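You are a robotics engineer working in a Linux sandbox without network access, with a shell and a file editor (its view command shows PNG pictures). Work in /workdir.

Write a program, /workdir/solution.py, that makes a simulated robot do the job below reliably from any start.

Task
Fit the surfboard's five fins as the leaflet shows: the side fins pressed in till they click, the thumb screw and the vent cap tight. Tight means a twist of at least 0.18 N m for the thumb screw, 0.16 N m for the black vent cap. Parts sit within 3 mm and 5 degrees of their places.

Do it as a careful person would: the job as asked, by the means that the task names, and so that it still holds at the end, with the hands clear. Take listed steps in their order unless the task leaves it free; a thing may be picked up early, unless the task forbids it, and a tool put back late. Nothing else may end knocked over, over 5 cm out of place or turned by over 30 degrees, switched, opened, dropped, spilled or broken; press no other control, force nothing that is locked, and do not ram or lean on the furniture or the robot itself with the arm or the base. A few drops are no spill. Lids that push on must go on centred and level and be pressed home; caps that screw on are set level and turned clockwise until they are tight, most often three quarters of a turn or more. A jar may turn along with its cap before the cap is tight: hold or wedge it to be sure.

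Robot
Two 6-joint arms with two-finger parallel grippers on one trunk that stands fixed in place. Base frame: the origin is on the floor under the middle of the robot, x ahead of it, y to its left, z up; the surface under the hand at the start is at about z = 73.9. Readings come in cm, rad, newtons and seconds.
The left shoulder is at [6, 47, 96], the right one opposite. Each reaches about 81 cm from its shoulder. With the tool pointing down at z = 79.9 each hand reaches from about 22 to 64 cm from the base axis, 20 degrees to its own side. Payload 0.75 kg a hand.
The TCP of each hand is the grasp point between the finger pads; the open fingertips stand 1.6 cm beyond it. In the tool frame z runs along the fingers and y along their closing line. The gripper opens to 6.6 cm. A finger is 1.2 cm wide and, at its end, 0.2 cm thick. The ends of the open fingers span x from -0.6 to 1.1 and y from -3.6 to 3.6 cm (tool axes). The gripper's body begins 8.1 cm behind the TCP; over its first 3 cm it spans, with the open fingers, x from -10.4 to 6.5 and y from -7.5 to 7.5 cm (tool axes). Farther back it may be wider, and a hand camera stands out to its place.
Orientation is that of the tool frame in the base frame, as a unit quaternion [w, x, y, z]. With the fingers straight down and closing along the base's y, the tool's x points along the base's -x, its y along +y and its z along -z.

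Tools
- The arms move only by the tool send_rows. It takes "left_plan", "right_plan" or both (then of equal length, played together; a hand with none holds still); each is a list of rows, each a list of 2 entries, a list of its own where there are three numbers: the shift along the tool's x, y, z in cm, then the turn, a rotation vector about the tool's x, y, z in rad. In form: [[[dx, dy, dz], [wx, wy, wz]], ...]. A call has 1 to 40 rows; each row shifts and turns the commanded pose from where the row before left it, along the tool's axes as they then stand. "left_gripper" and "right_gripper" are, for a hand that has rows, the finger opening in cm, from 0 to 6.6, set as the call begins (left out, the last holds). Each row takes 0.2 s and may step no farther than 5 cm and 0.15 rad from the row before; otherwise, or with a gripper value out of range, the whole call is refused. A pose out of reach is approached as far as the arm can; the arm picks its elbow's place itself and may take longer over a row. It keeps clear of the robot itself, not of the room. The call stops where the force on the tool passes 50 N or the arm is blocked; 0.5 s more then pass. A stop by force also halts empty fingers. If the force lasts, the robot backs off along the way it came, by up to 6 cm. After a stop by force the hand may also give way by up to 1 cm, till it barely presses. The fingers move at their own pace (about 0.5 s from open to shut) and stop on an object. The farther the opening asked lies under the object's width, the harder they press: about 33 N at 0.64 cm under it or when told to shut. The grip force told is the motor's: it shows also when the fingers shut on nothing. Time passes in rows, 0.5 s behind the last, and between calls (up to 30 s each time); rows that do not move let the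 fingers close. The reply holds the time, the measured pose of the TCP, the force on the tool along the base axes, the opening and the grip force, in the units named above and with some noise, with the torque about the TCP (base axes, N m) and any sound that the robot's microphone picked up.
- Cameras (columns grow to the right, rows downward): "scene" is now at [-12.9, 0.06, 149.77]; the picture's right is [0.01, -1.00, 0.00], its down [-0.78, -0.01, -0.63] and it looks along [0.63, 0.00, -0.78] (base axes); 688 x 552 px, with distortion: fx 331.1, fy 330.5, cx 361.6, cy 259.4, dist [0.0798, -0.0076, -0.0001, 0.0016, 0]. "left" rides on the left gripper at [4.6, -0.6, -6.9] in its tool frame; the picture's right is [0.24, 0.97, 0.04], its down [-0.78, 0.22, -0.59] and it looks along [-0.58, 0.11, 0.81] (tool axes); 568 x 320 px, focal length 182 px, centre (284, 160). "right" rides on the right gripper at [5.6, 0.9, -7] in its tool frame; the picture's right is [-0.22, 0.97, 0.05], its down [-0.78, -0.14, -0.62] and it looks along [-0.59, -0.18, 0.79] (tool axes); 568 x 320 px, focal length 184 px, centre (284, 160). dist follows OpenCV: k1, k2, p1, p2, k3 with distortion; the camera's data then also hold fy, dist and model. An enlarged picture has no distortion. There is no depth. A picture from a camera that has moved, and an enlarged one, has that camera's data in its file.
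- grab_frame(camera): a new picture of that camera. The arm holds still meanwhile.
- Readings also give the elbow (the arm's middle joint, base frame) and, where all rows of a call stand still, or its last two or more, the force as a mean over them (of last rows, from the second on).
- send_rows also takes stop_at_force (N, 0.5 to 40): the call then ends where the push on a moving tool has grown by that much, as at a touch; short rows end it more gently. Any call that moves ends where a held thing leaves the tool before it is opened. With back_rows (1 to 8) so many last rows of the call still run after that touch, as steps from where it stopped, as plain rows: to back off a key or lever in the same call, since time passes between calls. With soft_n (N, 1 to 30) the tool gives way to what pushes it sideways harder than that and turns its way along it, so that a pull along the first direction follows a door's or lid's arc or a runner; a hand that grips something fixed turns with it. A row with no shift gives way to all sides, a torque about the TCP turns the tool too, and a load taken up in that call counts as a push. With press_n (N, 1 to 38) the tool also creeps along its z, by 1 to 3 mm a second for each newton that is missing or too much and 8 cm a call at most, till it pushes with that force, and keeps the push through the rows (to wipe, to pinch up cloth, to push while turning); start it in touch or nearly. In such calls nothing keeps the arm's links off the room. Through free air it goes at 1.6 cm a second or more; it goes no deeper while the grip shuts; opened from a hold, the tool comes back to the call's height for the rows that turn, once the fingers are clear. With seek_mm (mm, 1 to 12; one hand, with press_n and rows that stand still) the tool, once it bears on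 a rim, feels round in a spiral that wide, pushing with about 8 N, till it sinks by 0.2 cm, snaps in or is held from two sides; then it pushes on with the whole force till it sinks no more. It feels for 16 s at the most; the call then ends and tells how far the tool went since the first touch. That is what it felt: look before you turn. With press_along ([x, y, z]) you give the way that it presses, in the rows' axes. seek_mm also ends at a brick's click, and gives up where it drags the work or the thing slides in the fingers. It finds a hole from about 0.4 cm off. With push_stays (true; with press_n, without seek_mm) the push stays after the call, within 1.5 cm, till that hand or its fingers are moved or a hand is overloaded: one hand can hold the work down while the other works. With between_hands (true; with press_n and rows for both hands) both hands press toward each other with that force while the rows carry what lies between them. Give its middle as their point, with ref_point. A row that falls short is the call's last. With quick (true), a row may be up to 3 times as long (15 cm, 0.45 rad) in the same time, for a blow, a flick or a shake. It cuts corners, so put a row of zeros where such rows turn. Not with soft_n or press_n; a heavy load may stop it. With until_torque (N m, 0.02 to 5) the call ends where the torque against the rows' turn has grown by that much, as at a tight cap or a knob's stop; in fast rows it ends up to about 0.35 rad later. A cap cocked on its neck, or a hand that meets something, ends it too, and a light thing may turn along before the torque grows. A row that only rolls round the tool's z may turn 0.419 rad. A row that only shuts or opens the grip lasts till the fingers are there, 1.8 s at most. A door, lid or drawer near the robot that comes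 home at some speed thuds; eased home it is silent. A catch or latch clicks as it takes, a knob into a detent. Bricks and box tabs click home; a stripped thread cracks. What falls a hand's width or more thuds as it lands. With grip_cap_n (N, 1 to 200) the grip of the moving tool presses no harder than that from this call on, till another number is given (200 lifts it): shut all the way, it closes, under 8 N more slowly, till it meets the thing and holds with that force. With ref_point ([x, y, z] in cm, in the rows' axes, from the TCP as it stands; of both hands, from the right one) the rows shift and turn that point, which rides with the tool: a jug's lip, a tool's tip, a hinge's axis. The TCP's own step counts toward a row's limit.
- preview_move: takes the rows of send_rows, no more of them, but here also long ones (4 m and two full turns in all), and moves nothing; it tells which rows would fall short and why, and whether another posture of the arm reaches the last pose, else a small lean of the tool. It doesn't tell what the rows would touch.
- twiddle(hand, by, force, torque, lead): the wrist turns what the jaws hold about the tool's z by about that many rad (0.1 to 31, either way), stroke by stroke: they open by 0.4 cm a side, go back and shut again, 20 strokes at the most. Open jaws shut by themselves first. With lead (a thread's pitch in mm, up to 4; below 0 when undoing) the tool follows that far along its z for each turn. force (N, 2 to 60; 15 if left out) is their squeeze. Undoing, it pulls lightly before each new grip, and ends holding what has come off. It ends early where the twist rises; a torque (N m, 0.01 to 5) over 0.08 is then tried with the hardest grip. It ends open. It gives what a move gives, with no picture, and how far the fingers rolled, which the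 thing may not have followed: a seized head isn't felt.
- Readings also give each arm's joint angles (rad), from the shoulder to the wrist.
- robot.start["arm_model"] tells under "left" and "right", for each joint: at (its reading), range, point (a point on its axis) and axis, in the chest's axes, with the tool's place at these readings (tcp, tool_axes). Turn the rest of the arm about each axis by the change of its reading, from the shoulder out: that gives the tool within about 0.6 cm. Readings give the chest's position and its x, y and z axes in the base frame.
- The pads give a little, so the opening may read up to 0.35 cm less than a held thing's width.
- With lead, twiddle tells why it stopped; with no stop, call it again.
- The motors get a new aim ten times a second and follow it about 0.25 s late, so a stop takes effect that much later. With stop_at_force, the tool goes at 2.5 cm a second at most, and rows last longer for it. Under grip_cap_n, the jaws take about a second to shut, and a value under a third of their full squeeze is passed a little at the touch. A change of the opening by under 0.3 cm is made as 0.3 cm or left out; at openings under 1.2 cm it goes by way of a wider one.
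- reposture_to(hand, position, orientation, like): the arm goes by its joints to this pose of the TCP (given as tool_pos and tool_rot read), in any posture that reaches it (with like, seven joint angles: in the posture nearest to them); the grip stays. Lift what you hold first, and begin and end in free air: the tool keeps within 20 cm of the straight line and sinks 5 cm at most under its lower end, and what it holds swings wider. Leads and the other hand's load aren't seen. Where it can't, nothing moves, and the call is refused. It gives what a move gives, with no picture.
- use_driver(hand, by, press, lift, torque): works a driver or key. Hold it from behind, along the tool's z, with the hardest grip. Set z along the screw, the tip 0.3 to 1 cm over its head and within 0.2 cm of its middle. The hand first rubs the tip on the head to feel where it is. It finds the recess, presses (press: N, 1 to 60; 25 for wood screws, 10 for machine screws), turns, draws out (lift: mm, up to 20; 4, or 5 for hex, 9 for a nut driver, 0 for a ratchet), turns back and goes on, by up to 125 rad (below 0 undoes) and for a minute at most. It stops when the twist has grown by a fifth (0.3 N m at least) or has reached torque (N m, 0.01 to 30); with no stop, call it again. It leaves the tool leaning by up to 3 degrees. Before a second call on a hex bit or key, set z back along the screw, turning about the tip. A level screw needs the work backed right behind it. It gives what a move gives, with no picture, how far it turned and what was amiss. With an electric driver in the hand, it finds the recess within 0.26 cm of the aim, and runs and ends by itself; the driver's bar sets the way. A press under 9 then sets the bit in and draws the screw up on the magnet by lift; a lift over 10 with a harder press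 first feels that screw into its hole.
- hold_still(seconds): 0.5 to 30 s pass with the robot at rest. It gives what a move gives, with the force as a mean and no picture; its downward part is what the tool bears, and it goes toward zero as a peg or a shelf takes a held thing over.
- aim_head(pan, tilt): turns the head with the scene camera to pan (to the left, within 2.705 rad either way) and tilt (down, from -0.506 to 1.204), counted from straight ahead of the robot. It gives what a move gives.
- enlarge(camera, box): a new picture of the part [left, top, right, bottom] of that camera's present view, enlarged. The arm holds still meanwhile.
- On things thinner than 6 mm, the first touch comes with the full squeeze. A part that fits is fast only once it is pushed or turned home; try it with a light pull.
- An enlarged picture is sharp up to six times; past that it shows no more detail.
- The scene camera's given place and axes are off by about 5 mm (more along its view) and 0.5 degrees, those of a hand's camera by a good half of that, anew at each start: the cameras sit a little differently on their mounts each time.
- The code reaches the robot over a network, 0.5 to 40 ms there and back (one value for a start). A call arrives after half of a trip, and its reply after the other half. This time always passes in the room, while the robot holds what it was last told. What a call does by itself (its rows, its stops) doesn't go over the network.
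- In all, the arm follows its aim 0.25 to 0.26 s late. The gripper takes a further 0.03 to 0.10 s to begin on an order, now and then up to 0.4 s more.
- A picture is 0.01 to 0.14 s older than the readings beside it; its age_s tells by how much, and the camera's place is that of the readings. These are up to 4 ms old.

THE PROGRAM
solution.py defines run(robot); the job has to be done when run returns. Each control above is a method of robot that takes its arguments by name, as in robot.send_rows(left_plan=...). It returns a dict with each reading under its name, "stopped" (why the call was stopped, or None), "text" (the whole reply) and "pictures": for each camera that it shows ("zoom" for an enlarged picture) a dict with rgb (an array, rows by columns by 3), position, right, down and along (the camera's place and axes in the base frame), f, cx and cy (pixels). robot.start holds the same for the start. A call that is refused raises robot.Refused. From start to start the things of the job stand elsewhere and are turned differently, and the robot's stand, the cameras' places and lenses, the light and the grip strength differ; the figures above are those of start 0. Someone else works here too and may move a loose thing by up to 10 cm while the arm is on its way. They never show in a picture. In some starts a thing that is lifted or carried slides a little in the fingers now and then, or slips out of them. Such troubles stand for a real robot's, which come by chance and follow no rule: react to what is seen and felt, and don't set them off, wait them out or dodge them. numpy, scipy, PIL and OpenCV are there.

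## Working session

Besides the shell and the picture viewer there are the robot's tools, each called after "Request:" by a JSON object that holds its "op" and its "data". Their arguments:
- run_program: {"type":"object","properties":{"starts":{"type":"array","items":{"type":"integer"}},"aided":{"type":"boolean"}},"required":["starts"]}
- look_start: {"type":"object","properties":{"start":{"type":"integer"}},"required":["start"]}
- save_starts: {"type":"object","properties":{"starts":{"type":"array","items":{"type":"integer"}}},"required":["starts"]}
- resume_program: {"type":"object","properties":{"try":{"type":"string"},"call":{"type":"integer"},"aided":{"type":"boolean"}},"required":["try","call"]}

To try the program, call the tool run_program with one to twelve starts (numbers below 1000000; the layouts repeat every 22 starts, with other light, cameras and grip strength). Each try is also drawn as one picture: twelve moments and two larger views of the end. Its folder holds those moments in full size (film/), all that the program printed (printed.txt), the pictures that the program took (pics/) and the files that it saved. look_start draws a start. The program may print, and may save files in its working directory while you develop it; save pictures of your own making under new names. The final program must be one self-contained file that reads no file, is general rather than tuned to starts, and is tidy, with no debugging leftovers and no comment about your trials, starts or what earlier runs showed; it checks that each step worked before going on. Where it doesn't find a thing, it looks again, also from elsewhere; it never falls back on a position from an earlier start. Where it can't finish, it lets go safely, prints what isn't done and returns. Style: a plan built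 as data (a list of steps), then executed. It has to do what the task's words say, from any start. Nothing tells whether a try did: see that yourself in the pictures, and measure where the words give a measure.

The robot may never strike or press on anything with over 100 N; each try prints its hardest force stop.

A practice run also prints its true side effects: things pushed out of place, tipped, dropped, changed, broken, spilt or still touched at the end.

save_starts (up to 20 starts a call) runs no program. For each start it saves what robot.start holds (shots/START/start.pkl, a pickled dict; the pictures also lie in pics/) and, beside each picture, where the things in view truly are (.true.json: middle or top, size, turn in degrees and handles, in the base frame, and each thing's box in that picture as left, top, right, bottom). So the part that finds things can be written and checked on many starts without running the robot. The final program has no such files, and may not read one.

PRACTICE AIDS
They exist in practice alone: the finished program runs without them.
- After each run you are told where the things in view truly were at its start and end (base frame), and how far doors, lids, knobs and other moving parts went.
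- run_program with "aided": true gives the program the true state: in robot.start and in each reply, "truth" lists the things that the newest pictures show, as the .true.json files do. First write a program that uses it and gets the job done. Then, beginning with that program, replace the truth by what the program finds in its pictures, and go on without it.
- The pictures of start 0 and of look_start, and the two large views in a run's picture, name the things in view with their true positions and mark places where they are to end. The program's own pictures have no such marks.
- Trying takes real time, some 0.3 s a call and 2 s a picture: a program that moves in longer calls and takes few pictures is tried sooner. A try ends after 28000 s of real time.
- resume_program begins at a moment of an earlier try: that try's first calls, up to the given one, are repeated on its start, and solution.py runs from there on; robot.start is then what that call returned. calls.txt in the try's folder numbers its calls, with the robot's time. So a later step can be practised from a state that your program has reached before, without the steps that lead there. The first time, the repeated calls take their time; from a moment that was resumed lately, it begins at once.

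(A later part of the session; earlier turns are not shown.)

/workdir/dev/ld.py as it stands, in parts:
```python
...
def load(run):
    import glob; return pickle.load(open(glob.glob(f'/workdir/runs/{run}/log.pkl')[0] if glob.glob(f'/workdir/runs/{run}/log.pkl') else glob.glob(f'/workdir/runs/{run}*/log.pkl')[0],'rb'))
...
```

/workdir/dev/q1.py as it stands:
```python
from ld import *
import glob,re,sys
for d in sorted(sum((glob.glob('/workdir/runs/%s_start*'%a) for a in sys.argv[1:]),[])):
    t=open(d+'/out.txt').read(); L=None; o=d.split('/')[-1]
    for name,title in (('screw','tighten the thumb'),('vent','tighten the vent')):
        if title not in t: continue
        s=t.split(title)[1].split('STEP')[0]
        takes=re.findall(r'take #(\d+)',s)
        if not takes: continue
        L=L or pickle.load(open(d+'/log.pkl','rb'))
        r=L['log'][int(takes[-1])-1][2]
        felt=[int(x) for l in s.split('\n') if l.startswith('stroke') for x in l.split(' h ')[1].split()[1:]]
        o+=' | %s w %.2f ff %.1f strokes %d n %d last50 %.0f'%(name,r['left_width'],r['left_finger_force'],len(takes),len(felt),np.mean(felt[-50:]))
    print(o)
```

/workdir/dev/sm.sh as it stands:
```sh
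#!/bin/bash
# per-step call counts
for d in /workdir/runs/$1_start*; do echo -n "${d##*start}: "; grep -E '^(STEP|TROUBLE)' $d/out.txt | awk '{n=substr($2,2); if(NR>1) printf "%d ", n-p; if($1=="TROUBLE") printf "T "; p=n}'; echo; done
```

Request:
{"op": "run_program", "data": {"starts": [109,110,111,112,113,114,115,116,117,118,119,120]}}

```text
start 109: the program ran to its end; ended at 1853 s after 1208 calls; force stops 0; side effects: none; picture: runs/044_start109/film.png
truly, at the start (base frame, cm): red centre fin middle [52.9, 3.7, 82.0], turned -93.0 degrees; orange fin middle [29.4, 2.7, 81.0], turned -93.0 degrees; orange fin middle [35.1, 2.4, 81.0], turned -93.0 degrees; yellow fin middle [40.8, 2.5, 79.7], turned -93.0 degrees; yellow fin middle [46.6, 2.2, 79.7], turned -93.0 degrees; thumb screw middle [49.8, -14.0, 76.4], turned -127.0 degrees; black vent cap middle [54.4, -17.5, 76.4], turned -89.0 degrees; fin holder middle [40.9, 3.4, 75.1], turned -93.0 degrees; screw holder middle [52.1, -15.8, 75.0], turned -127.0 degrees
truly, at the end (base frame, cm): red centre fin middle [51.1, 20.7, 88.1], turned -94.0 degrees; orange fin middle [37.7, 36.3, 87.1], turned -94.0 degrees; orange fin middle [66.3, 34.5, 87.1], turned -94.0 degrees; yellow fin middle [40.5, 23.9, 85.9], turned -94.0 degrees; yellow fin middle [61.9, 22.6, 85.9], turned -94.0 degrees; thumb screw middle [51.6, 29.5, 83.1], turned -99.0 degrees; black vent cap middle [52.4, 42.4, 82.7], turned -164.0 degrees
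DONE

start 110: the program ran to its end; ended at 1407 s after 971 calls; force stops 0; side effects: none; picture: runs/044_start110/film.png
truly, at the start (base frame, cm): red centre fin middle [54.3, 4.2, 81.8], turned -90.0 degrees; orange fin middle [31.4, 2.2, 80.9], turned -90.0 degrees; orange fin middle [37.0, 2.2, 80.9], turned -90.0 degrees; yellow fin middle [42.6, 2.5, 79.6], turned -90.0 degrees; yellow fin middle [48.2, 2.5, 79.6], turned -90.0 degrees; thumb screw middle [29.5, -14.4, 76.4], turned -139.0 degrees; black vent cap middle [34.9, -12.8, 76.4], turned 54.0 degrees; screw holder middle [32.2, -13.6, 75.0], turned -73.0 degrees; fin holder middle [42.6, 3.4, 75.1], turned -90.0 degrees
truly, at the end (base frame, cm): red centre fin middle [48.5, 24.4, 87.8], turned -87.0 degrees; orange fin middle [33.7, 38.1, 86.9], turned -87.0 degrees; orange fin middle [61.8, 39.5, 86.9], turned -87.0 degrees; yellow fin middle [37.9, 26.4, 85.7], turned -87.0 degrees; yellow fin middle [58.8, 27.5, 85.7], turned -87.0 degrees; thumb screw middle [48.1, 33.0, 82.9], turned -158.0 degrees; black vent cap middle [47.4, 45.6, 82.6], turned -68.0 degrees; screw holder middle [32.1, -13.9, 75.0], turned -73.0 degrees
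DONE

start 111: the program ran to its end; ended at 2331 s after 1480 calls; force stops 0; side effects: none; picture: runs/044_start111/film.png
truly, at the start (base frame, cm): red centre fin middle [54.8, -4.8, 81.4], turned -89.0 degrees; orange fin middle [31.9, -7.3, 80.4], turned -89.0 degrees; orange fin middle [37.5, -7.2, 80.4], turned -89.0 degrees; yellow fin middle [43.1, -6.8, 79.2], turned -89.0 degrees; yellow fin middle [48.8, -6.7, 79.2], turned -89.0 degrees; thumb screw middle [48.5, -23.2, 75.9], turned -1.0 degrees; black vent cap middle [53.1, -20.0, 75.9], turned 69.0 degrees; fin holder middle [43.1, -5.9, 74.7], turned -89.0 degrees; screw holder middle [50.8, -21.6, 74.6], turned -55.0 degrees
truly, at the end (base frame, cm): red centre fin middle [49.1, 21.1, 87.4], turned -87.0 degrees; orange fin middle [34.4, 34.9, 86.5], turned -87.0 degrees; orange fin middle [62.5, 36.1, 86.5], turned -88.0 degrees; yellow fin middle [38.5, 23.2, 85.2], turned -87.0 degrees; yellow fin middle [59.5, 24.1, 85.2], turned -88.0 degrees; thumb screw middle [48.7, 29.7, 82.5], turned 30.0 degrees; black vent cap middle [48.1, 42.4, 82.1], turned 29.0 degrees; screw holder middle [50.8, -21.6, 74.6], turned -55.0 degrees
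DONE

start 112: the program ran to its end; ended at 1622 s after 1105 calls; force stops 0; side effects: none; picture: runs/044_start112/film.png
truly, at the start (base frame, cm): red centre fin middle [60.5, -6.5, 82.2], turned -86.0 degrees; orange fin middle [37.5, -10.0, 81.2], turned -86.0 degrees; orange fin middle [43.2, -9.7, 81.2], turned -86.0 degrees; yellow fin middle [48.8, -9.0, 80.0], turned -87.0 degrees; yellow fin middle [54.5, -8.6, 80.0], turned -86.0 degrees; thumb screw middle [37.4, -24.3, 76.7], turned -58.0 degrees; black vent cap middle [42.7, -26.5, 76.7], turned -79.0 degrees; screw holder middle [40.1, -25.4, 75.4], turned -113.0 degrees; fin holder middle [48.7, -8.1, 75.5], turned -86.0 degrees
truly, at the end (base frame, cm): red centre fin middle [49.5, 19.6, 88.3], turned -89.0 degrees; orange fin middle [34.9, 33.8, 87.3], turned -89.0 degrees; orange fin middle [63.3, 34.5, 87.3], turned -89.0 degrees; yellow fin middle [38.8, 21.9, 86.1], turned -88.0 degrees; yellow fin middle [60.0, 22.4, 86.1], turned -89.0 degrees; thumb screw middle [49.2, 28.3, 83.3], turned -99.0 degrees; black vent cap middle [48.9, 41.1, 83.0], turned 78.0 degrees; screw holder middle [40.3, -25.3, 75.4], turned -112.0 degrees
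DONE

start 113: the program ran to its end; ended at 1584 s after 1050 calls; force stops 0; side effects: none; picture: runs/044_start113/film.png
truly, at the start (base frame, cm): red centre fin middle [59.4, -8.5, 82.2], turned -94.0 degrees; orange fin middle [34.5, -8.8, 81.2], turned -94.0 degrees; orange fin middle [40.6, -9.2, 81.2], turned -94.0 degrees; yellow fin middle [46.6, -9.4, 79.8], turned -94.0 degrees; yellow fin middle [52.7, -9.8, 79.8], turned -94.0 degrees; thumb screw middle [32.6, -23.1, 76.3], turned -63.0 degrees; black vent cap middle [38.5, -24.4, 76.3], turned -124.0 degrees; fin holder middle [46.7, -8.4, 75.0], turned -94.0 degrees; screw holder middle [35.6, -23.7, 74.9], turned -102.0 degrees
truly, at the end (base frame, cm): red centre fin middle [52.7, 16.2, 88.7], turned -93.0 degrees; orange fin middle [38.3, 32.4, 87.7], turned -93.0 degrees; orange fin middle [68.6, 30.9, 87.7], turned -93.0 degrees; yellow fin middle [41.5, 19.4, 86.3], turned -93.0 degrees; yellow fin middle [64.1, 18.3, 86.3], turned -93.0 degrees; thumb screw middle [53.1, 25.4, 83.4], turned 180.0 degrees; black vent cap middle [53.8, 39.0, 83.0], turned 129.0 degrees; screw holder middle [35.8, -23.7, 74.9], turned -102.0 degrees
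DONE

start 114: the program ran to its end; ended at 1507 s after 1021 calls; force stops 0; side effects: none; picture: runs/044_start114/film.png
truly, at the start (base frame, cm): red centre fin middle [59.9, -1.1, 81.7], turned -70.0 degrees; orange fin middle [37.1, -11.6, 80.7], turned -70.0 degrees; orange fin middle [42.9, -9.5, 80.7], turned -70.0 degrees; yellow fin middle [48.5, -7.2, 79.3], turned -70.0 degrees; yellow fin middle [54.3, -5.1, 79.3], turned -70.0 degrees; thumb screw middle [42.1, -28.6, 75.7], turned -75.0 degrees; black vent cap middle [48.1, -29.6, 75.7], turned 87.0 degrees; fin holder middle [48.2, -6.2, 74.4], turned -70.0 degrees; screw holder middle [45.1, -29.1, 74.3], turned -100.0 degrees
truly, at the end (base frame, cm): red centre fin middle [50.6, 16.2, 88.2], turned -92.0 degrees; orange fin middle [36.0, 32.4, 87.2], turned -92.0 degrees; orange fin middle [66.5, 31.2, 87.2], turned -92.0 degrees; yellow fin middle [39.3, 19.3, 85.9], turned -92.0 degrees; yellow fin middle [62.1, 18.4, 85.9], turned -92.0 degrees; thumb screw middle [51.0, 25.5, 82.9], turned 24.0 degrees; black vent cap middle [51.5, 39.2, 82.5], turned 128.0 degrees; screw holder middle [45.5, -28.9, 74.3], turned -99.0 degrees
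DONE

start 115: the program ran to its end; ended at 1540 s after 1012 calls; force stops 0; side effects: none; picture: runs/044_start115/film.png
truly, at the start (base frame, cm): red centre fin middle [61.9, -7.4, 81.6], turned -106.0 degrees; orange fin middle [38.6, -2.8, 80.6], turned -107.0 degrees; orange fin middle [44.2, -4.5, 80.6], turned -106.0 degrees; yellow fin middle [49.8, -5.8, 79.3], turned -106.0 degrees; yellow fin middle [55.4, -7.4, 79.3], turned -106.0 degrees; thumb screw middle [36.1, -23.2, 75.9], turned 149.0 degrees; black vent cap middle [41.5, -25.2, 75.9], turned -148.0 degrees; screw holder middle [38.8, -24.2, 74.6], turned -110.0 degrees; fin holder middle [50.1, -4.8, 74.7], turned -106.0 degrees
truly, at the end (base frame, cm): red centre fin middle [49.8, 20.5, 87.7], turned -85.0 degrees; orange fin middle [34.2, 34.1, 86.8], turned -85.0 degrees; orange fin middle [63.0, 36.4, 86.8], turned -85.0 degrees; yellow fin middle [38.8, 22.2, 85.5], turned -85.0 degrees; yellow fin middle [60.3, 23.9, 85.5], turned -85.0 degrees; thumb screw middle [49.1, 29.3, 82.7], turned 7.0 degrees; black vent cap middle [48.0, 42.3, 82.3], turned 138.0 degrees; screw holder middle [38.8, -24.1, 74.6], turned -110.0 degrees
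DONE

start 116: the program ran to its end; ended at 1506 s after 1024 calls; force stops 0; side effects: none; picture: runs/044_start116/film.png
truly, at the start (base frame, cm): red centre fin middle [61.5, -5.2, 83.9], turned -88.0 degrees; orange fin middle [35.7, -8.4, 82.8], turned -88.0 degrees; orange fin middle [42.1, -8.2, 82.8], turned -88.0 degrees; yellow fin middle [48.4, -7.6, 81.4], turned -88.0 degrees; yellow fin middle [54.7, -7.4, 81.4], turned -88.0 degrees; thumb screw middle [54.7, -26.0, 77.7], turned -73.0 degrees; black vent cap middle [60.6, -28.3, 77.7], turned -154.0 degrees; fin holder middle [48.4, -6.6, 76.4], turned -88.0 degrees; screw holder middle [57.6, -27.1, 76.2], turned -111.0 degrees
truly, at the end (base frame, cm): red centre fin middle [51.5, 17.5, 90.7], turned -88.0 degrees; orange fin middle [35.2, 33.3, 89.6], turned -88.0 degrees; orange fin middle [66.9, 34.2, 89.6], turned -88.0 degrees; yellow fin middle [39.6, 20.0, 88.2], turned -88.0 degrees; yellow fin middle [63.2, 20.7, 88.2], turned -89.0 degrees; thumb screw middle [51.2, 27.3, 85.1], turned -30.0 degrees; black vent cap middle [50.8, 41.5, 84.7], turned -180.0 degrees
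DONE

start 117: the program ran to its end; ended at 1574 s after 1097 calls; force stops 0; side effects: none; picture: runs/044_start117/film.png
truly, at the start (base frame, cm): red centre fin middle [60.4, -10.7, 82.7], turned -106.0 degrees; orange fin middle [36.2, -6.1, 81.6], turned -106.0 degrees; orange fin middle [42.0, -7.7, 81.6], turned -106.0 degrees; yellow fin middle [47.8, -9.0, 80.3], turned -106.0 degrees; yellow fin middle [53.6, -10.7, 80.3], turned -106.0 degrees; thumb screw middle [47.2, -23.7, 76.8], turned 169.0 degrees; black vent cap middle [53.1, -24.8, 76.8], turned 167.0 degrees; screw holder middle [50.2, -24.3, 75.4], turned -101.0 degrees; fin holder middle [48.1, -8.1, 75.5], turned -106.0 degrees; leaflet middle [80.2, -25.9, 87.8], turned -90.0 degrees
truly, at the end (base frame, cm): red centre fin middle [51.3, 16.0, 89.1], turned -90.0 degrees; orange fin middle [36.2, 31.3, 88.1], turned -90.0 degrees; orange fin middle [66.2, 31.5, 88.1], turned -90.0 degrees; yellow fin middle [40.1, 18.6, 86.7], turned -90.0 degrees; yellow fin middle [62.5, 18.8, 86.7], turned -90.0 degrees; thumb screw middle [51.2, 25.2, 83.8], turned -141.0 degrees; black vent cap middle [51.1, 38.7, 83.4], turned 142.0 degrees; screw holder middle [50.4, -24.1, 75.4], turned -101.0 degrees
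DONE

start 118: the program ran to its end; ended at 1271 s after 742 calls; force stops 0; side effects: none; picture: runs/044_start118/film.png
truly, at the start (base frame, cm): red centre fin middle [58.3, -10.2, 82.6], turned -103.0 degrees; orange fin middle [33.2, -6.8, 81.5], turned -103.0 degrees; orange fin middle [39.2, -8.1, 81.5], turned -103.0 degrees; yellow fin middle [45.3, -9.2, 80.1], turned -103.0 degrees; yellow fin middle [51.3, -10.6, 80.1], turned -103.0 degrees; thumb screw middle [39.7, -25.3, 76.5], turned -10.0 degrees; black vent cap middle [45.2, -28.3, 76.5], turned -110.0 degrees; fin holder middle [45.5, -8.2, 75.2], turned -103.0 degrees; screw holder middle [42.5, -26.8, 75.1], turned -119.0 degrees
truly, at the end (base frame, cm): red centre fin middle [50.9, 18.6, 89.2], turned -94.0 degrees; orange fin middle [34.2, -9.7, 81.5], turned -99.0 degrees; orange fin middle [40.3, -10.7, 81.5], turned -99.0 degrees; yellow fin middle [46.5, -11.4, 80.1], turned -99.0 degrees; yellow fin middle [50.0, 16.9, 88.2], turned -95.0 degrees; thumb screw middle [51.6, 27.9, 83.7], turned -9.0 degrees; black vent cap middle [52.6, 41.8, 83.4], turned -4.0 degrees; screw holder middle [42.6, -26.7, 75.1], turned -118.0 degrees
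set the red centre fin in: something has slipped out of the right hand
set the far rear fin in: the yellow fin is not to be seen in the holder
set the far rear fin in: the yellow fin is not to be seen in the holder
set the far rear fin in: the yellow fin is not to be seen in the holder
set the far rear fin in: the yellow fin is not to be seen in the holder
GAVE UP set the far rear fin in

start 119: the program ran to its end; ended at 1608 s after 1063 calls; force stops 0; side effects: none; picture: runs/044_start119/film.png
truly, at the start (base frame, cm): red centre fin middle [55.2, -2.9, 82.1], turned -111.0 degrees; orange fin middle [31.8, 3.9, 81.1], turned -111.0 degrees; orange fin middle [37.4, 1.7, 81.1], turned -111.0 degrees; yellow fin middle [43.0, -0.1, 79.8], turned -111.0 degrees; yellow fin middle [48.5, -2.3, 79.8], turned -111.0 degrees; thumb screw middle [51.8, -26.5, 76.4], turned 115.0 degrees; black vent cap middle [56.6, -23.0, 76.4], turned 94.0 degrees; fin holder middle [43.4, 0.8, 75.1], turned -111.0 degrees
truly, at the end (base frame, cm): red centre fin middle [48.3, 21.5, 88.5], turned -84.0 degrees; orange fin middle [31.9, 35.0, 87.5], turned -84.0 degrees; orange fin middle [61.4, 38.3, 87.5], turned -84.0 degrees; yellow fin middle [37.0, 23.0, 86.2], turned -84.0 degrees; yellow fin middle [59.0, 25.4, 86.2], turned -84.0 degrees; thumb screw middle [47.3, 30.6, 83.3], turned 66.0 degrees; black vent cap middle [45.9, 43.8, 82.9], turned -178.0 degrees; screw holder middle [54.6, -24.9, 75.0], turned -53.0 degrees
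set the thumb screw in: something has slipped out of the left hand
DONE

start 120: the program ran to its end; ended at 1469 s after 975 calls; force stops 0; side effects: none; picture: runs/044_start120/film.png
truly, at the start (base frame, cm): red centre fin middle [60.9, -4.4, 82.4], turned -86.0 degrees; orange fin middle [35.7, -8.2, 81.3], turned -86.0 degrees; orange fin middle [41.9, -7.8, 81.3], turned -86.0 degrees; yellow fin middle [48.1, -7.1, 79.9], turned -86.0 degrees; yellow fin middle [54.3, -6.7, 79.9], turned -86.0 degrees; thumb screw middle [45.0, -27.1, 76.3], turned 153.0 degrees; black vent cap middle [50.5, -30.0, 76.3], turned 155.0 degrees; fin holder middle [48.0, -6.0, 75.0], turned -86.0 degrees; screw holder middle [47.8, -28.5, 74.9], turned -119.0 degrees
truly, at the end (base frame, cm): red centre fin middle [52.3, 18.2, 89.0], turned -89.0 degrees; orange fin middle [36.6, 33.9, 88.0], turned -89.0 degrees; orange fin middle [67.7, 34.4, 88.0], turned -89.0 degrees; yellow fin middle [40.7, 20.8, 86.6], turned -89.0 degrees; yellow fin middle [64.0, 21.2, 86.6], turned -90.0 degrees; thumb screw middle [52.3, 27.7, 83.6], turned 49.0 degrees; black vent cap middle [52.1, 41.7, 83.2], turned 25.0 degrees; screw holder middle [47.8, -28.4, 74.9], turned -119.0 degrees
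DONE
```

```bash
cd /workdir/dev && ./sm.sh 044 | cut -c1-260; python q1.py 044 | cut -c1-200; grep -h "^final" ../runs/044_*/out.txt | grep -v centre | awk '{print $NF}' | sort | uniq -c
```

```text
109: 5 25 22 89 3 44 51 397 42 138 41 102 3 73 3 79 19 69 
110: 6 22 22 78 3 43 47 260 50 80 44 73 3 72 3 86 3 73 
111: 6 23 22 80 3 47 50 691 48 172 30 82 3 63 3 80 3 71 
112: 5 21 22 82 3 43 56 281 57 117 36 79 23 78 3 84 3 88 
113: 6 20 22 77 3 41 51 243 49 126 31 92 22 74 3 83 23 81 
114: 6 21 22 104 3 39 46 248 49 110 33 81 3 71 3 81 20 78 
115: 5 22 22 65 3 41 55 304 43 101 39 79 3 69 3 78 3 74 
116: 5 21 22 109 3 43 53 234 52 103 45 84 3 78 3 83 3 77 
117: 5 21 22 80 3 44 58 257 50 108 39 83 3 115 3 79 24 83 
118: 5 21 22 17 T 113 3 42 44 221 49 111 42 3 T 11 T 11 T 11 T 
119: 6 21 22 72 3 37 26 T 62 326 45 87 40 71 3 78 3 80 3 75 
120: 5 21 22 105 3 33 59 211 44 104 41 81 3 76 3 76 16 69 
044_start109 | screw w 2.22 ff 31.1 strokes 13 n 214 last50 26 | vent w 2.52 ff 30.6 strokes 4 n 71 last50 32
044_start110 | screw w 2.16 ff 33.5 strokes 8 n 153 last50 34 | vent w 2.40 ff 33.3 strokes 3 n 37 last50 43
044_start111 | screw w 2.18 ff 32.9 strokes 15 n 475 last50 16 | vent w 2.41 ff 32.3 strokes 6 n 78 last50 33
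044_start112 | screw w 2.20 ff 32.9 strokes 10 n 135 last50 35 | vent w 2.47 ff 33.0 strokes 4 n 56 last50 33
044_start113 | screw w 2.38 ff 33.1 strokes 8 n 116 last50 35 | vent w 2.66 ff 32.9 strokes 5 n 46 last50 35
044_start114 | screw w 2.38 ff 32.9 strokes 8 n 135 last50 33 | vent w 2.64 ff 33.3 strokes 4 n 46 last50 36
044_start115 | screw w 2.24 ff 31.7 strokes 10 n 143 last50 34 | vent w 2.52 ff 32.1 strokes 4 n 42 last50 38
044_start116 | screw w 2.48 ff 33.2 strokes 7 n 120 last50 34 | vent w 2.74 ff 33.2 strokes 4 n 37 last50 44
044_start117 | screw w 2.35 ff 32.8 strokes 9 n 115 last50 35 | vent w 2.58 ff 33.4 strokes 4 n 46 last50 35
044_start118 | screw w 2.42 ff 33.1 strokes 9 n 94 last50 35 | vent w 2.70 ff 33.0 strokes 4 n 55 last50 33
044_start119 | screw w 2.30 ff 33.0 strokes 9 n 202 last50 28 | vent w 2.54 ff 33.6 strokes 3 n 45 last50 36
044_start120 | screw w 2.44 ff 31.3 strokes 8 n 106 last50 35 | vent w 2.70 ff 32.2 strokes 4 n 49 last50 34
      9 False
     44 True
```

```bash
cd /workdir && sed -n 8,60p runs/044_start118/out.txt | grep -v '^#[0-9]* f ' | cut -c1-190; echo; awk '/STEP.*tighten the thumb/,/STEP.*set the vent/' runs/044_start111/out.txt | grep stroke | cut -c1-260
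```

```text
STEP #48 set the red centre fin in
take #61 red right [-5.55 -0.15 11.07][179.4 54.8 179.5] 0.78
drawn 0.00
#65 send_rows ['stopped in row 5 (right hand): the held thing left the tool; the commanded pose is now the measured one']
TROUBLE #65 something has slipped out of the right hand ['insert', 'pick', 'move', 'follow', 'drive']
final centre False False
FALLEN [ 57.19 -11.03 77.91][-100.7 -3.3 45.5] None right F 52.69 1.24
take #96 red right [-1.89 0.09 12.47][178.7 35. 179.9] 1.88
drawn 0.00
held #106 red slid [ 0.39 0.1 -0.35][-1.3 -0.6 0. ] local [-0.22 0.05 0.05] 7 [0.69 0.72] [0.69 0.72]
held #112 red slid [ 0.04 0.07 -0.04][-1.4 -0.1 -0.1] local [-0.31 0.02 0.1 ] 41 [0.6 0.32] [0.61 0.32]
take #118 red left [-3.8 -0.15 5.46][ 0. -35. -179.8] 1.42
held #126 red slid [ 0.54 0.08 -0.17][ 0.6 -0. 0.6] local None 1 [0.81] [0.81]
held #135 red slid [ 0.06 0.08 -0.12][ 0.7 -0.2 0.6] local None 1 [0.77] [0.77]
sink red False -0.36
sink red False -0.35
sink red False -0.36
sink red False -0.36
sink red True 0.49
sink red False 0.86
held #171 red slid [-0.07 0. 0.03][-0.1 -0.6 0.2] local None 41 [0.57] [0.57]
in centre tilt 0.00
STEP #178 seat the red centre fin
final centre [0.01 0. 0.04][0.1 0. 0.1] False
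STEP #181 bring the screw holder within reach
plan 0.96 [1.44 0.21 0.16][ 180. 30. -173.] [ 9.76 -7.71 2.47]
take #202 screw holder right [ 1.54 -0.45 -0.54][ 176. -30. -172.2] 5.22
held #208 screw holder slid [-0.12 0.27 -0.04][ 2.1 -1.4 -0.7] local [0.12 0.01 0. ] 41 [0.64 0.28] [0.65 0.29]

stroke 5.71 [ 0.27 -0.02 1.1 ] h 1.79
stroke 5.71 [ 0.2 -0.01 1.13] h 1.73
stroke 5.71 [0.28 0.01 1.2 ] h 1.66
stroke 5.72 [ 0.09 -0. 1.31] h 1.58
stroke 5.74 [0.15 0.02 1.15] h 1.52
stroke 3.41 [0.12 0.01 1.26] h 1.45 7 7 5 10 12 8 12 7 12 8 11 10 10 11 9 14 10 12 12 12 14 11 15 14 13 15 8 17 14 14 14 15 12 16 16 16 12 14 13 18 15 14 13 21 19 18 14 18 20 14 15 12 13 14 16 16 17 13 19 10
stroke 1.04 [ 0.41 -0.03 0.79] h 1.45 17 18 19 19 20 23 21 22 21 21 21 17 21 20 20 18 18 16 16 21 15 20 18 14 17 14 16 19 18 23 18 23 18 20 19 22 19 25 26 26 25 21 20 21 20 20 19 16 13 19 20 24 21 19 31 24 25 21 21
stroke 1.06 [ 0.5 -0.02 0.95] h 1.44 23 25 23 25 21 25 23 18 15 20 15 20 22 19 24 23 27 24 26 22 25 25 26 26 24 22 25 16 19 17 17 20 15 24 24 25 25 28 23 25 29 23 25 23 21 22 18 17 20 22 13 23
stroke 1.15 [ 0.44 -0.01 0.95] h 1.45 13 17 17 23 22 25 24 26 20 25 25 20 23 24 22 22 18 13 16 15 18 24 22 24 23 21 23 17 19 22 25 23 22 11 19 9 11 19 22 23 22 24 19 19 20 21 24 17 18 16 20 14 16 18 15 23 22 23 26 27
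stroke 0.80 [ 0.71 -0.02 0.97] h 1.46 19 14 14 15 23 16 26 26 22 18 28 23 24 12 18 12 12 20 23 22 26 25 19 25 17 24 23 21 20 13 11 19 21 23
stroke 1.04 [0.54 0.05 1.08] h 1.44 18 16 15 14 17 17 13 20 23 26 23 20 21 21 16 12 14 10 11 17 21 17 23 15 21 22 16 15 20 10 14 15 17 16 18 17 23 24 21 23 21 20 21 18 16 15 8
stroke 0.87 [ 0.82 -0.02 1.01] h 1.45 17 15 10 11 12 10 20 18 19 23 19 20 21 19 17 12 15 13 7 16 15 19 20 21 25 26 18 19 20 17 14 11 15 10 13 22 19 25
stroke 1.32 [ 0.35 -0.04 1.08] h 1.44 19 15 13 13 11 18 21 17 23 17 21 19 13 13 15 16 10 18 21 18 19 17 22 20 16 19 19 19 15 18 17 13 11 12 12 17 14 21 21 16 22 20 26 22 23 14 15 12 11 16 16 21 20 25 19 18 18 20 17 14
stroke 0.79 [ 0.77 -0.01 0.9 ] h 1.43 18 17 11 18 14 14 11 19 24 16 21 18 17 22 21 17 12 15 8 16 15 16 16 13 19 19 21 14 20 15 15 9 12 10
stroke 0.63 [0.4 0. 0.86] h 1.43 19 14 11 11 15 7 14 13 17 16 21 24 24 21 22 15 21 20 15 8 10 11 22 19 17 16 23 22 21 19 19
```

View /workdir/runs/044_start118/film.png

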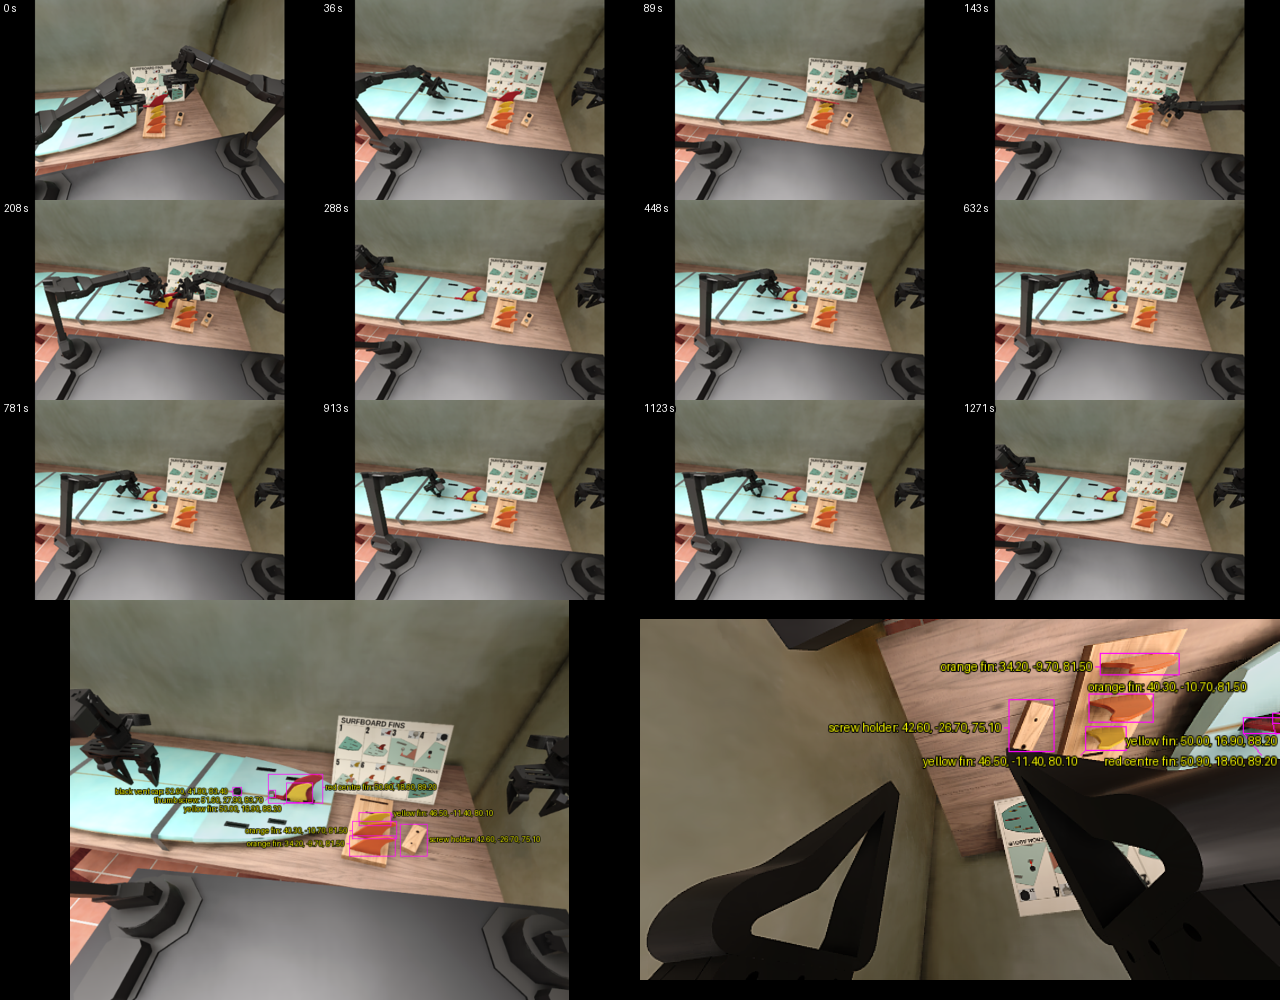

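```bash
cd /workdir/dev && grep -B3 -A3 TROUBLE ../runs/044_start119/out.txt | cut -c1-160; python show.py 044_start118 60-98 | cut -c1-150 | awk '{k=$2; if(k!=p) print; p=k}' | head -20
```

```text
STEP #161 set the thumb screw in
take #186 screw left [ 0.23 -0.02 1.28][ -57.4 0.2 -180. ] 2.28
#187 send_rows ['stopped in row 6 (left hand): the held thing left the tool; the commanded pose is now the measured one']
TROUBLE #187 something has slipped out of the left hand ['insert', 'pick', 'move', 'follow', 'drive']
take #226 screw left [ 0.34 -0.11 1.28][-110.9 -0.1 -179.9] 2.28
held #238 screw slid [ 0.02 0.12 -0.08][ 0. -0. -0.1] local [-0.06 -0.01 0.01] 41 [0.66 0.51] [0.66 0.51]
#243 f 0 [-0.02 -0.08 -0.01][0.2 0.1 0.2] F [1 0 1]
42 #75 ['s'] [('red!', {'s': 0.03}), ('Boxes', {})]
45 #80 ['s', 'r'] [('red', {'s': 0.76, 'r': 0.62}), ('Boxes', {'r': 0.5})]
46 #87 ['s', 'r'] [('red', {'s': 0.71, 'r': 0.54}), ('Boxes', {'r': 0.0})]
47 #91 ['s', 'r'] [('red', {'s': 0.73, 'r': 0.54}), ('Boxes', {'r': 0.0})]
```

```bash
cd /workdir/dev && python show.py 044_start118 2 1 45 47 | cut -c1-150; cat > q7.py <<'E'
import glob,re,pickle,numpy as np,collections
N=collections.Counter()
for d in sorted(glob.glob('/workdir/runs/0[234]*_start*')):
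    try: t=open(d+'/out.txt').read()
    except: continue
    if d.split('/')[-1][:3] in('035','038','034','040','041'): continue
    N.update(re.findall(r'^take #\d+ (red|orange|yellow|screw holder)',t,re.M)); N.update(re.findall(r'^STEP #\d+ set the (thumb|vent)',t,re.M))
    for m in re.finditer(r"#(\d+) send_rows \['stopped in row (\d+) \((\w+) hand\): the held thing",t):
        n=int(m.group(1)); tk=re.findall(r'^take #(\d+) (\w+ \w+)',t[:m.start()],re.M)
        L=pickle.load(open(d+'/log.pkl','rb'))['log']; s=m.group(3)
        print(d.split('/')[-1],tk[-1][1] if tk else '',tk and (np.array(L[n-1][2][s+'_tool_pos'])-L[int(tk[-1][0])-1][2][s+'_tool_pos']).round(1),'DONE' in t)
print(N)
W=collections.defaultdict(list)
for d in glob.glob('/workdir/runs/04[234]_*')+glob.glob('/workdir/runs/03[5-9]_*'):
    t=open(d+'/out.txt').read(); z=re.findall(r'^size (\S+)',t,re.M)
    for a,w in re.findall(r'^take #\d+ (.*?) (?:left|right) .* (\S+)$',t,re.M):
        if z: W[a].append(float(w)-float(z[0])/100*dict(red=.79,orange=.645,yellow=.645,screw=2.44,vent=2.76).get(a,5))
for a in W: print(a,len(W[a]),np.sort(W[a])[[0,1,2,len(W[a])//2,-4,-3,-2,-1]].round(2))
E
python q7.py
```

```text
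020_start19 screw holder [-0.   0.1  2.7] True
033_start35 red right [ 0.2 -0.9 10.2] False
036_start37 screw holder [0.1 0.2 8.3] False
036_start38 screw holder [-0.1 -0.   3.1] False
036_start38 screw holder [ -2.5 -11.2   8. ] False
036_start60 screw holder [ 0.  -0.1  8.4] True
036_start63 screw holder [-0.2  0.  11.6] True
039_start72 screw holder [ 0.1 -0.1  3.2] False
039_start81 screw holder [ 0.  -0.   2.7] False
039_start83 red right [ 0.  -5.1  8.2] False
042_start80 screw holder [ 0.1 -0.2  3. ] True
042_start80 screw holder [-0.3 -0.2  7.5] True
042_start92 screw left [0.1 0.  2.3] True
043_start105 screw holder [  3.2 -31.9  -5.3] True
043_start107 screw holder [-1.  -5.6  8.3] True
044_start118 red right [0.1 0.  9.7] False
044_start119 screw left [-0.  -0.1  1.4] True
Counter({'orange': 360, 'yellow': 336, 'screw holder': 204, 'red': 189, 'thumb': 93, 'vent': 91})
red 144 [-0.08 -0.08 -0.08 -0.04 -0.01 -0.    0.61  1.07]
screw holder 152 [-0.13 -0.11 -0.11 -0.06  0.06  0.06  0.08  0.08]
screw 888 [-0.2  -0.17 -0.17 -0.12 -0.08 -0.08 -0.06  0.7 ]
vent 341 [-0.21 -0.21 -0.21 -0.16 -0.12 -0.11 -0.11 -0.11]
yellow 254 [-0.14 -0.12 -0.12 -0.09 -0.06 -0.05 -0.05 -0.05]
orange 277 [-0.14 -0.12 -0.12 -0.08 -0.04 -0.04 -0.04 -0.04]
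```

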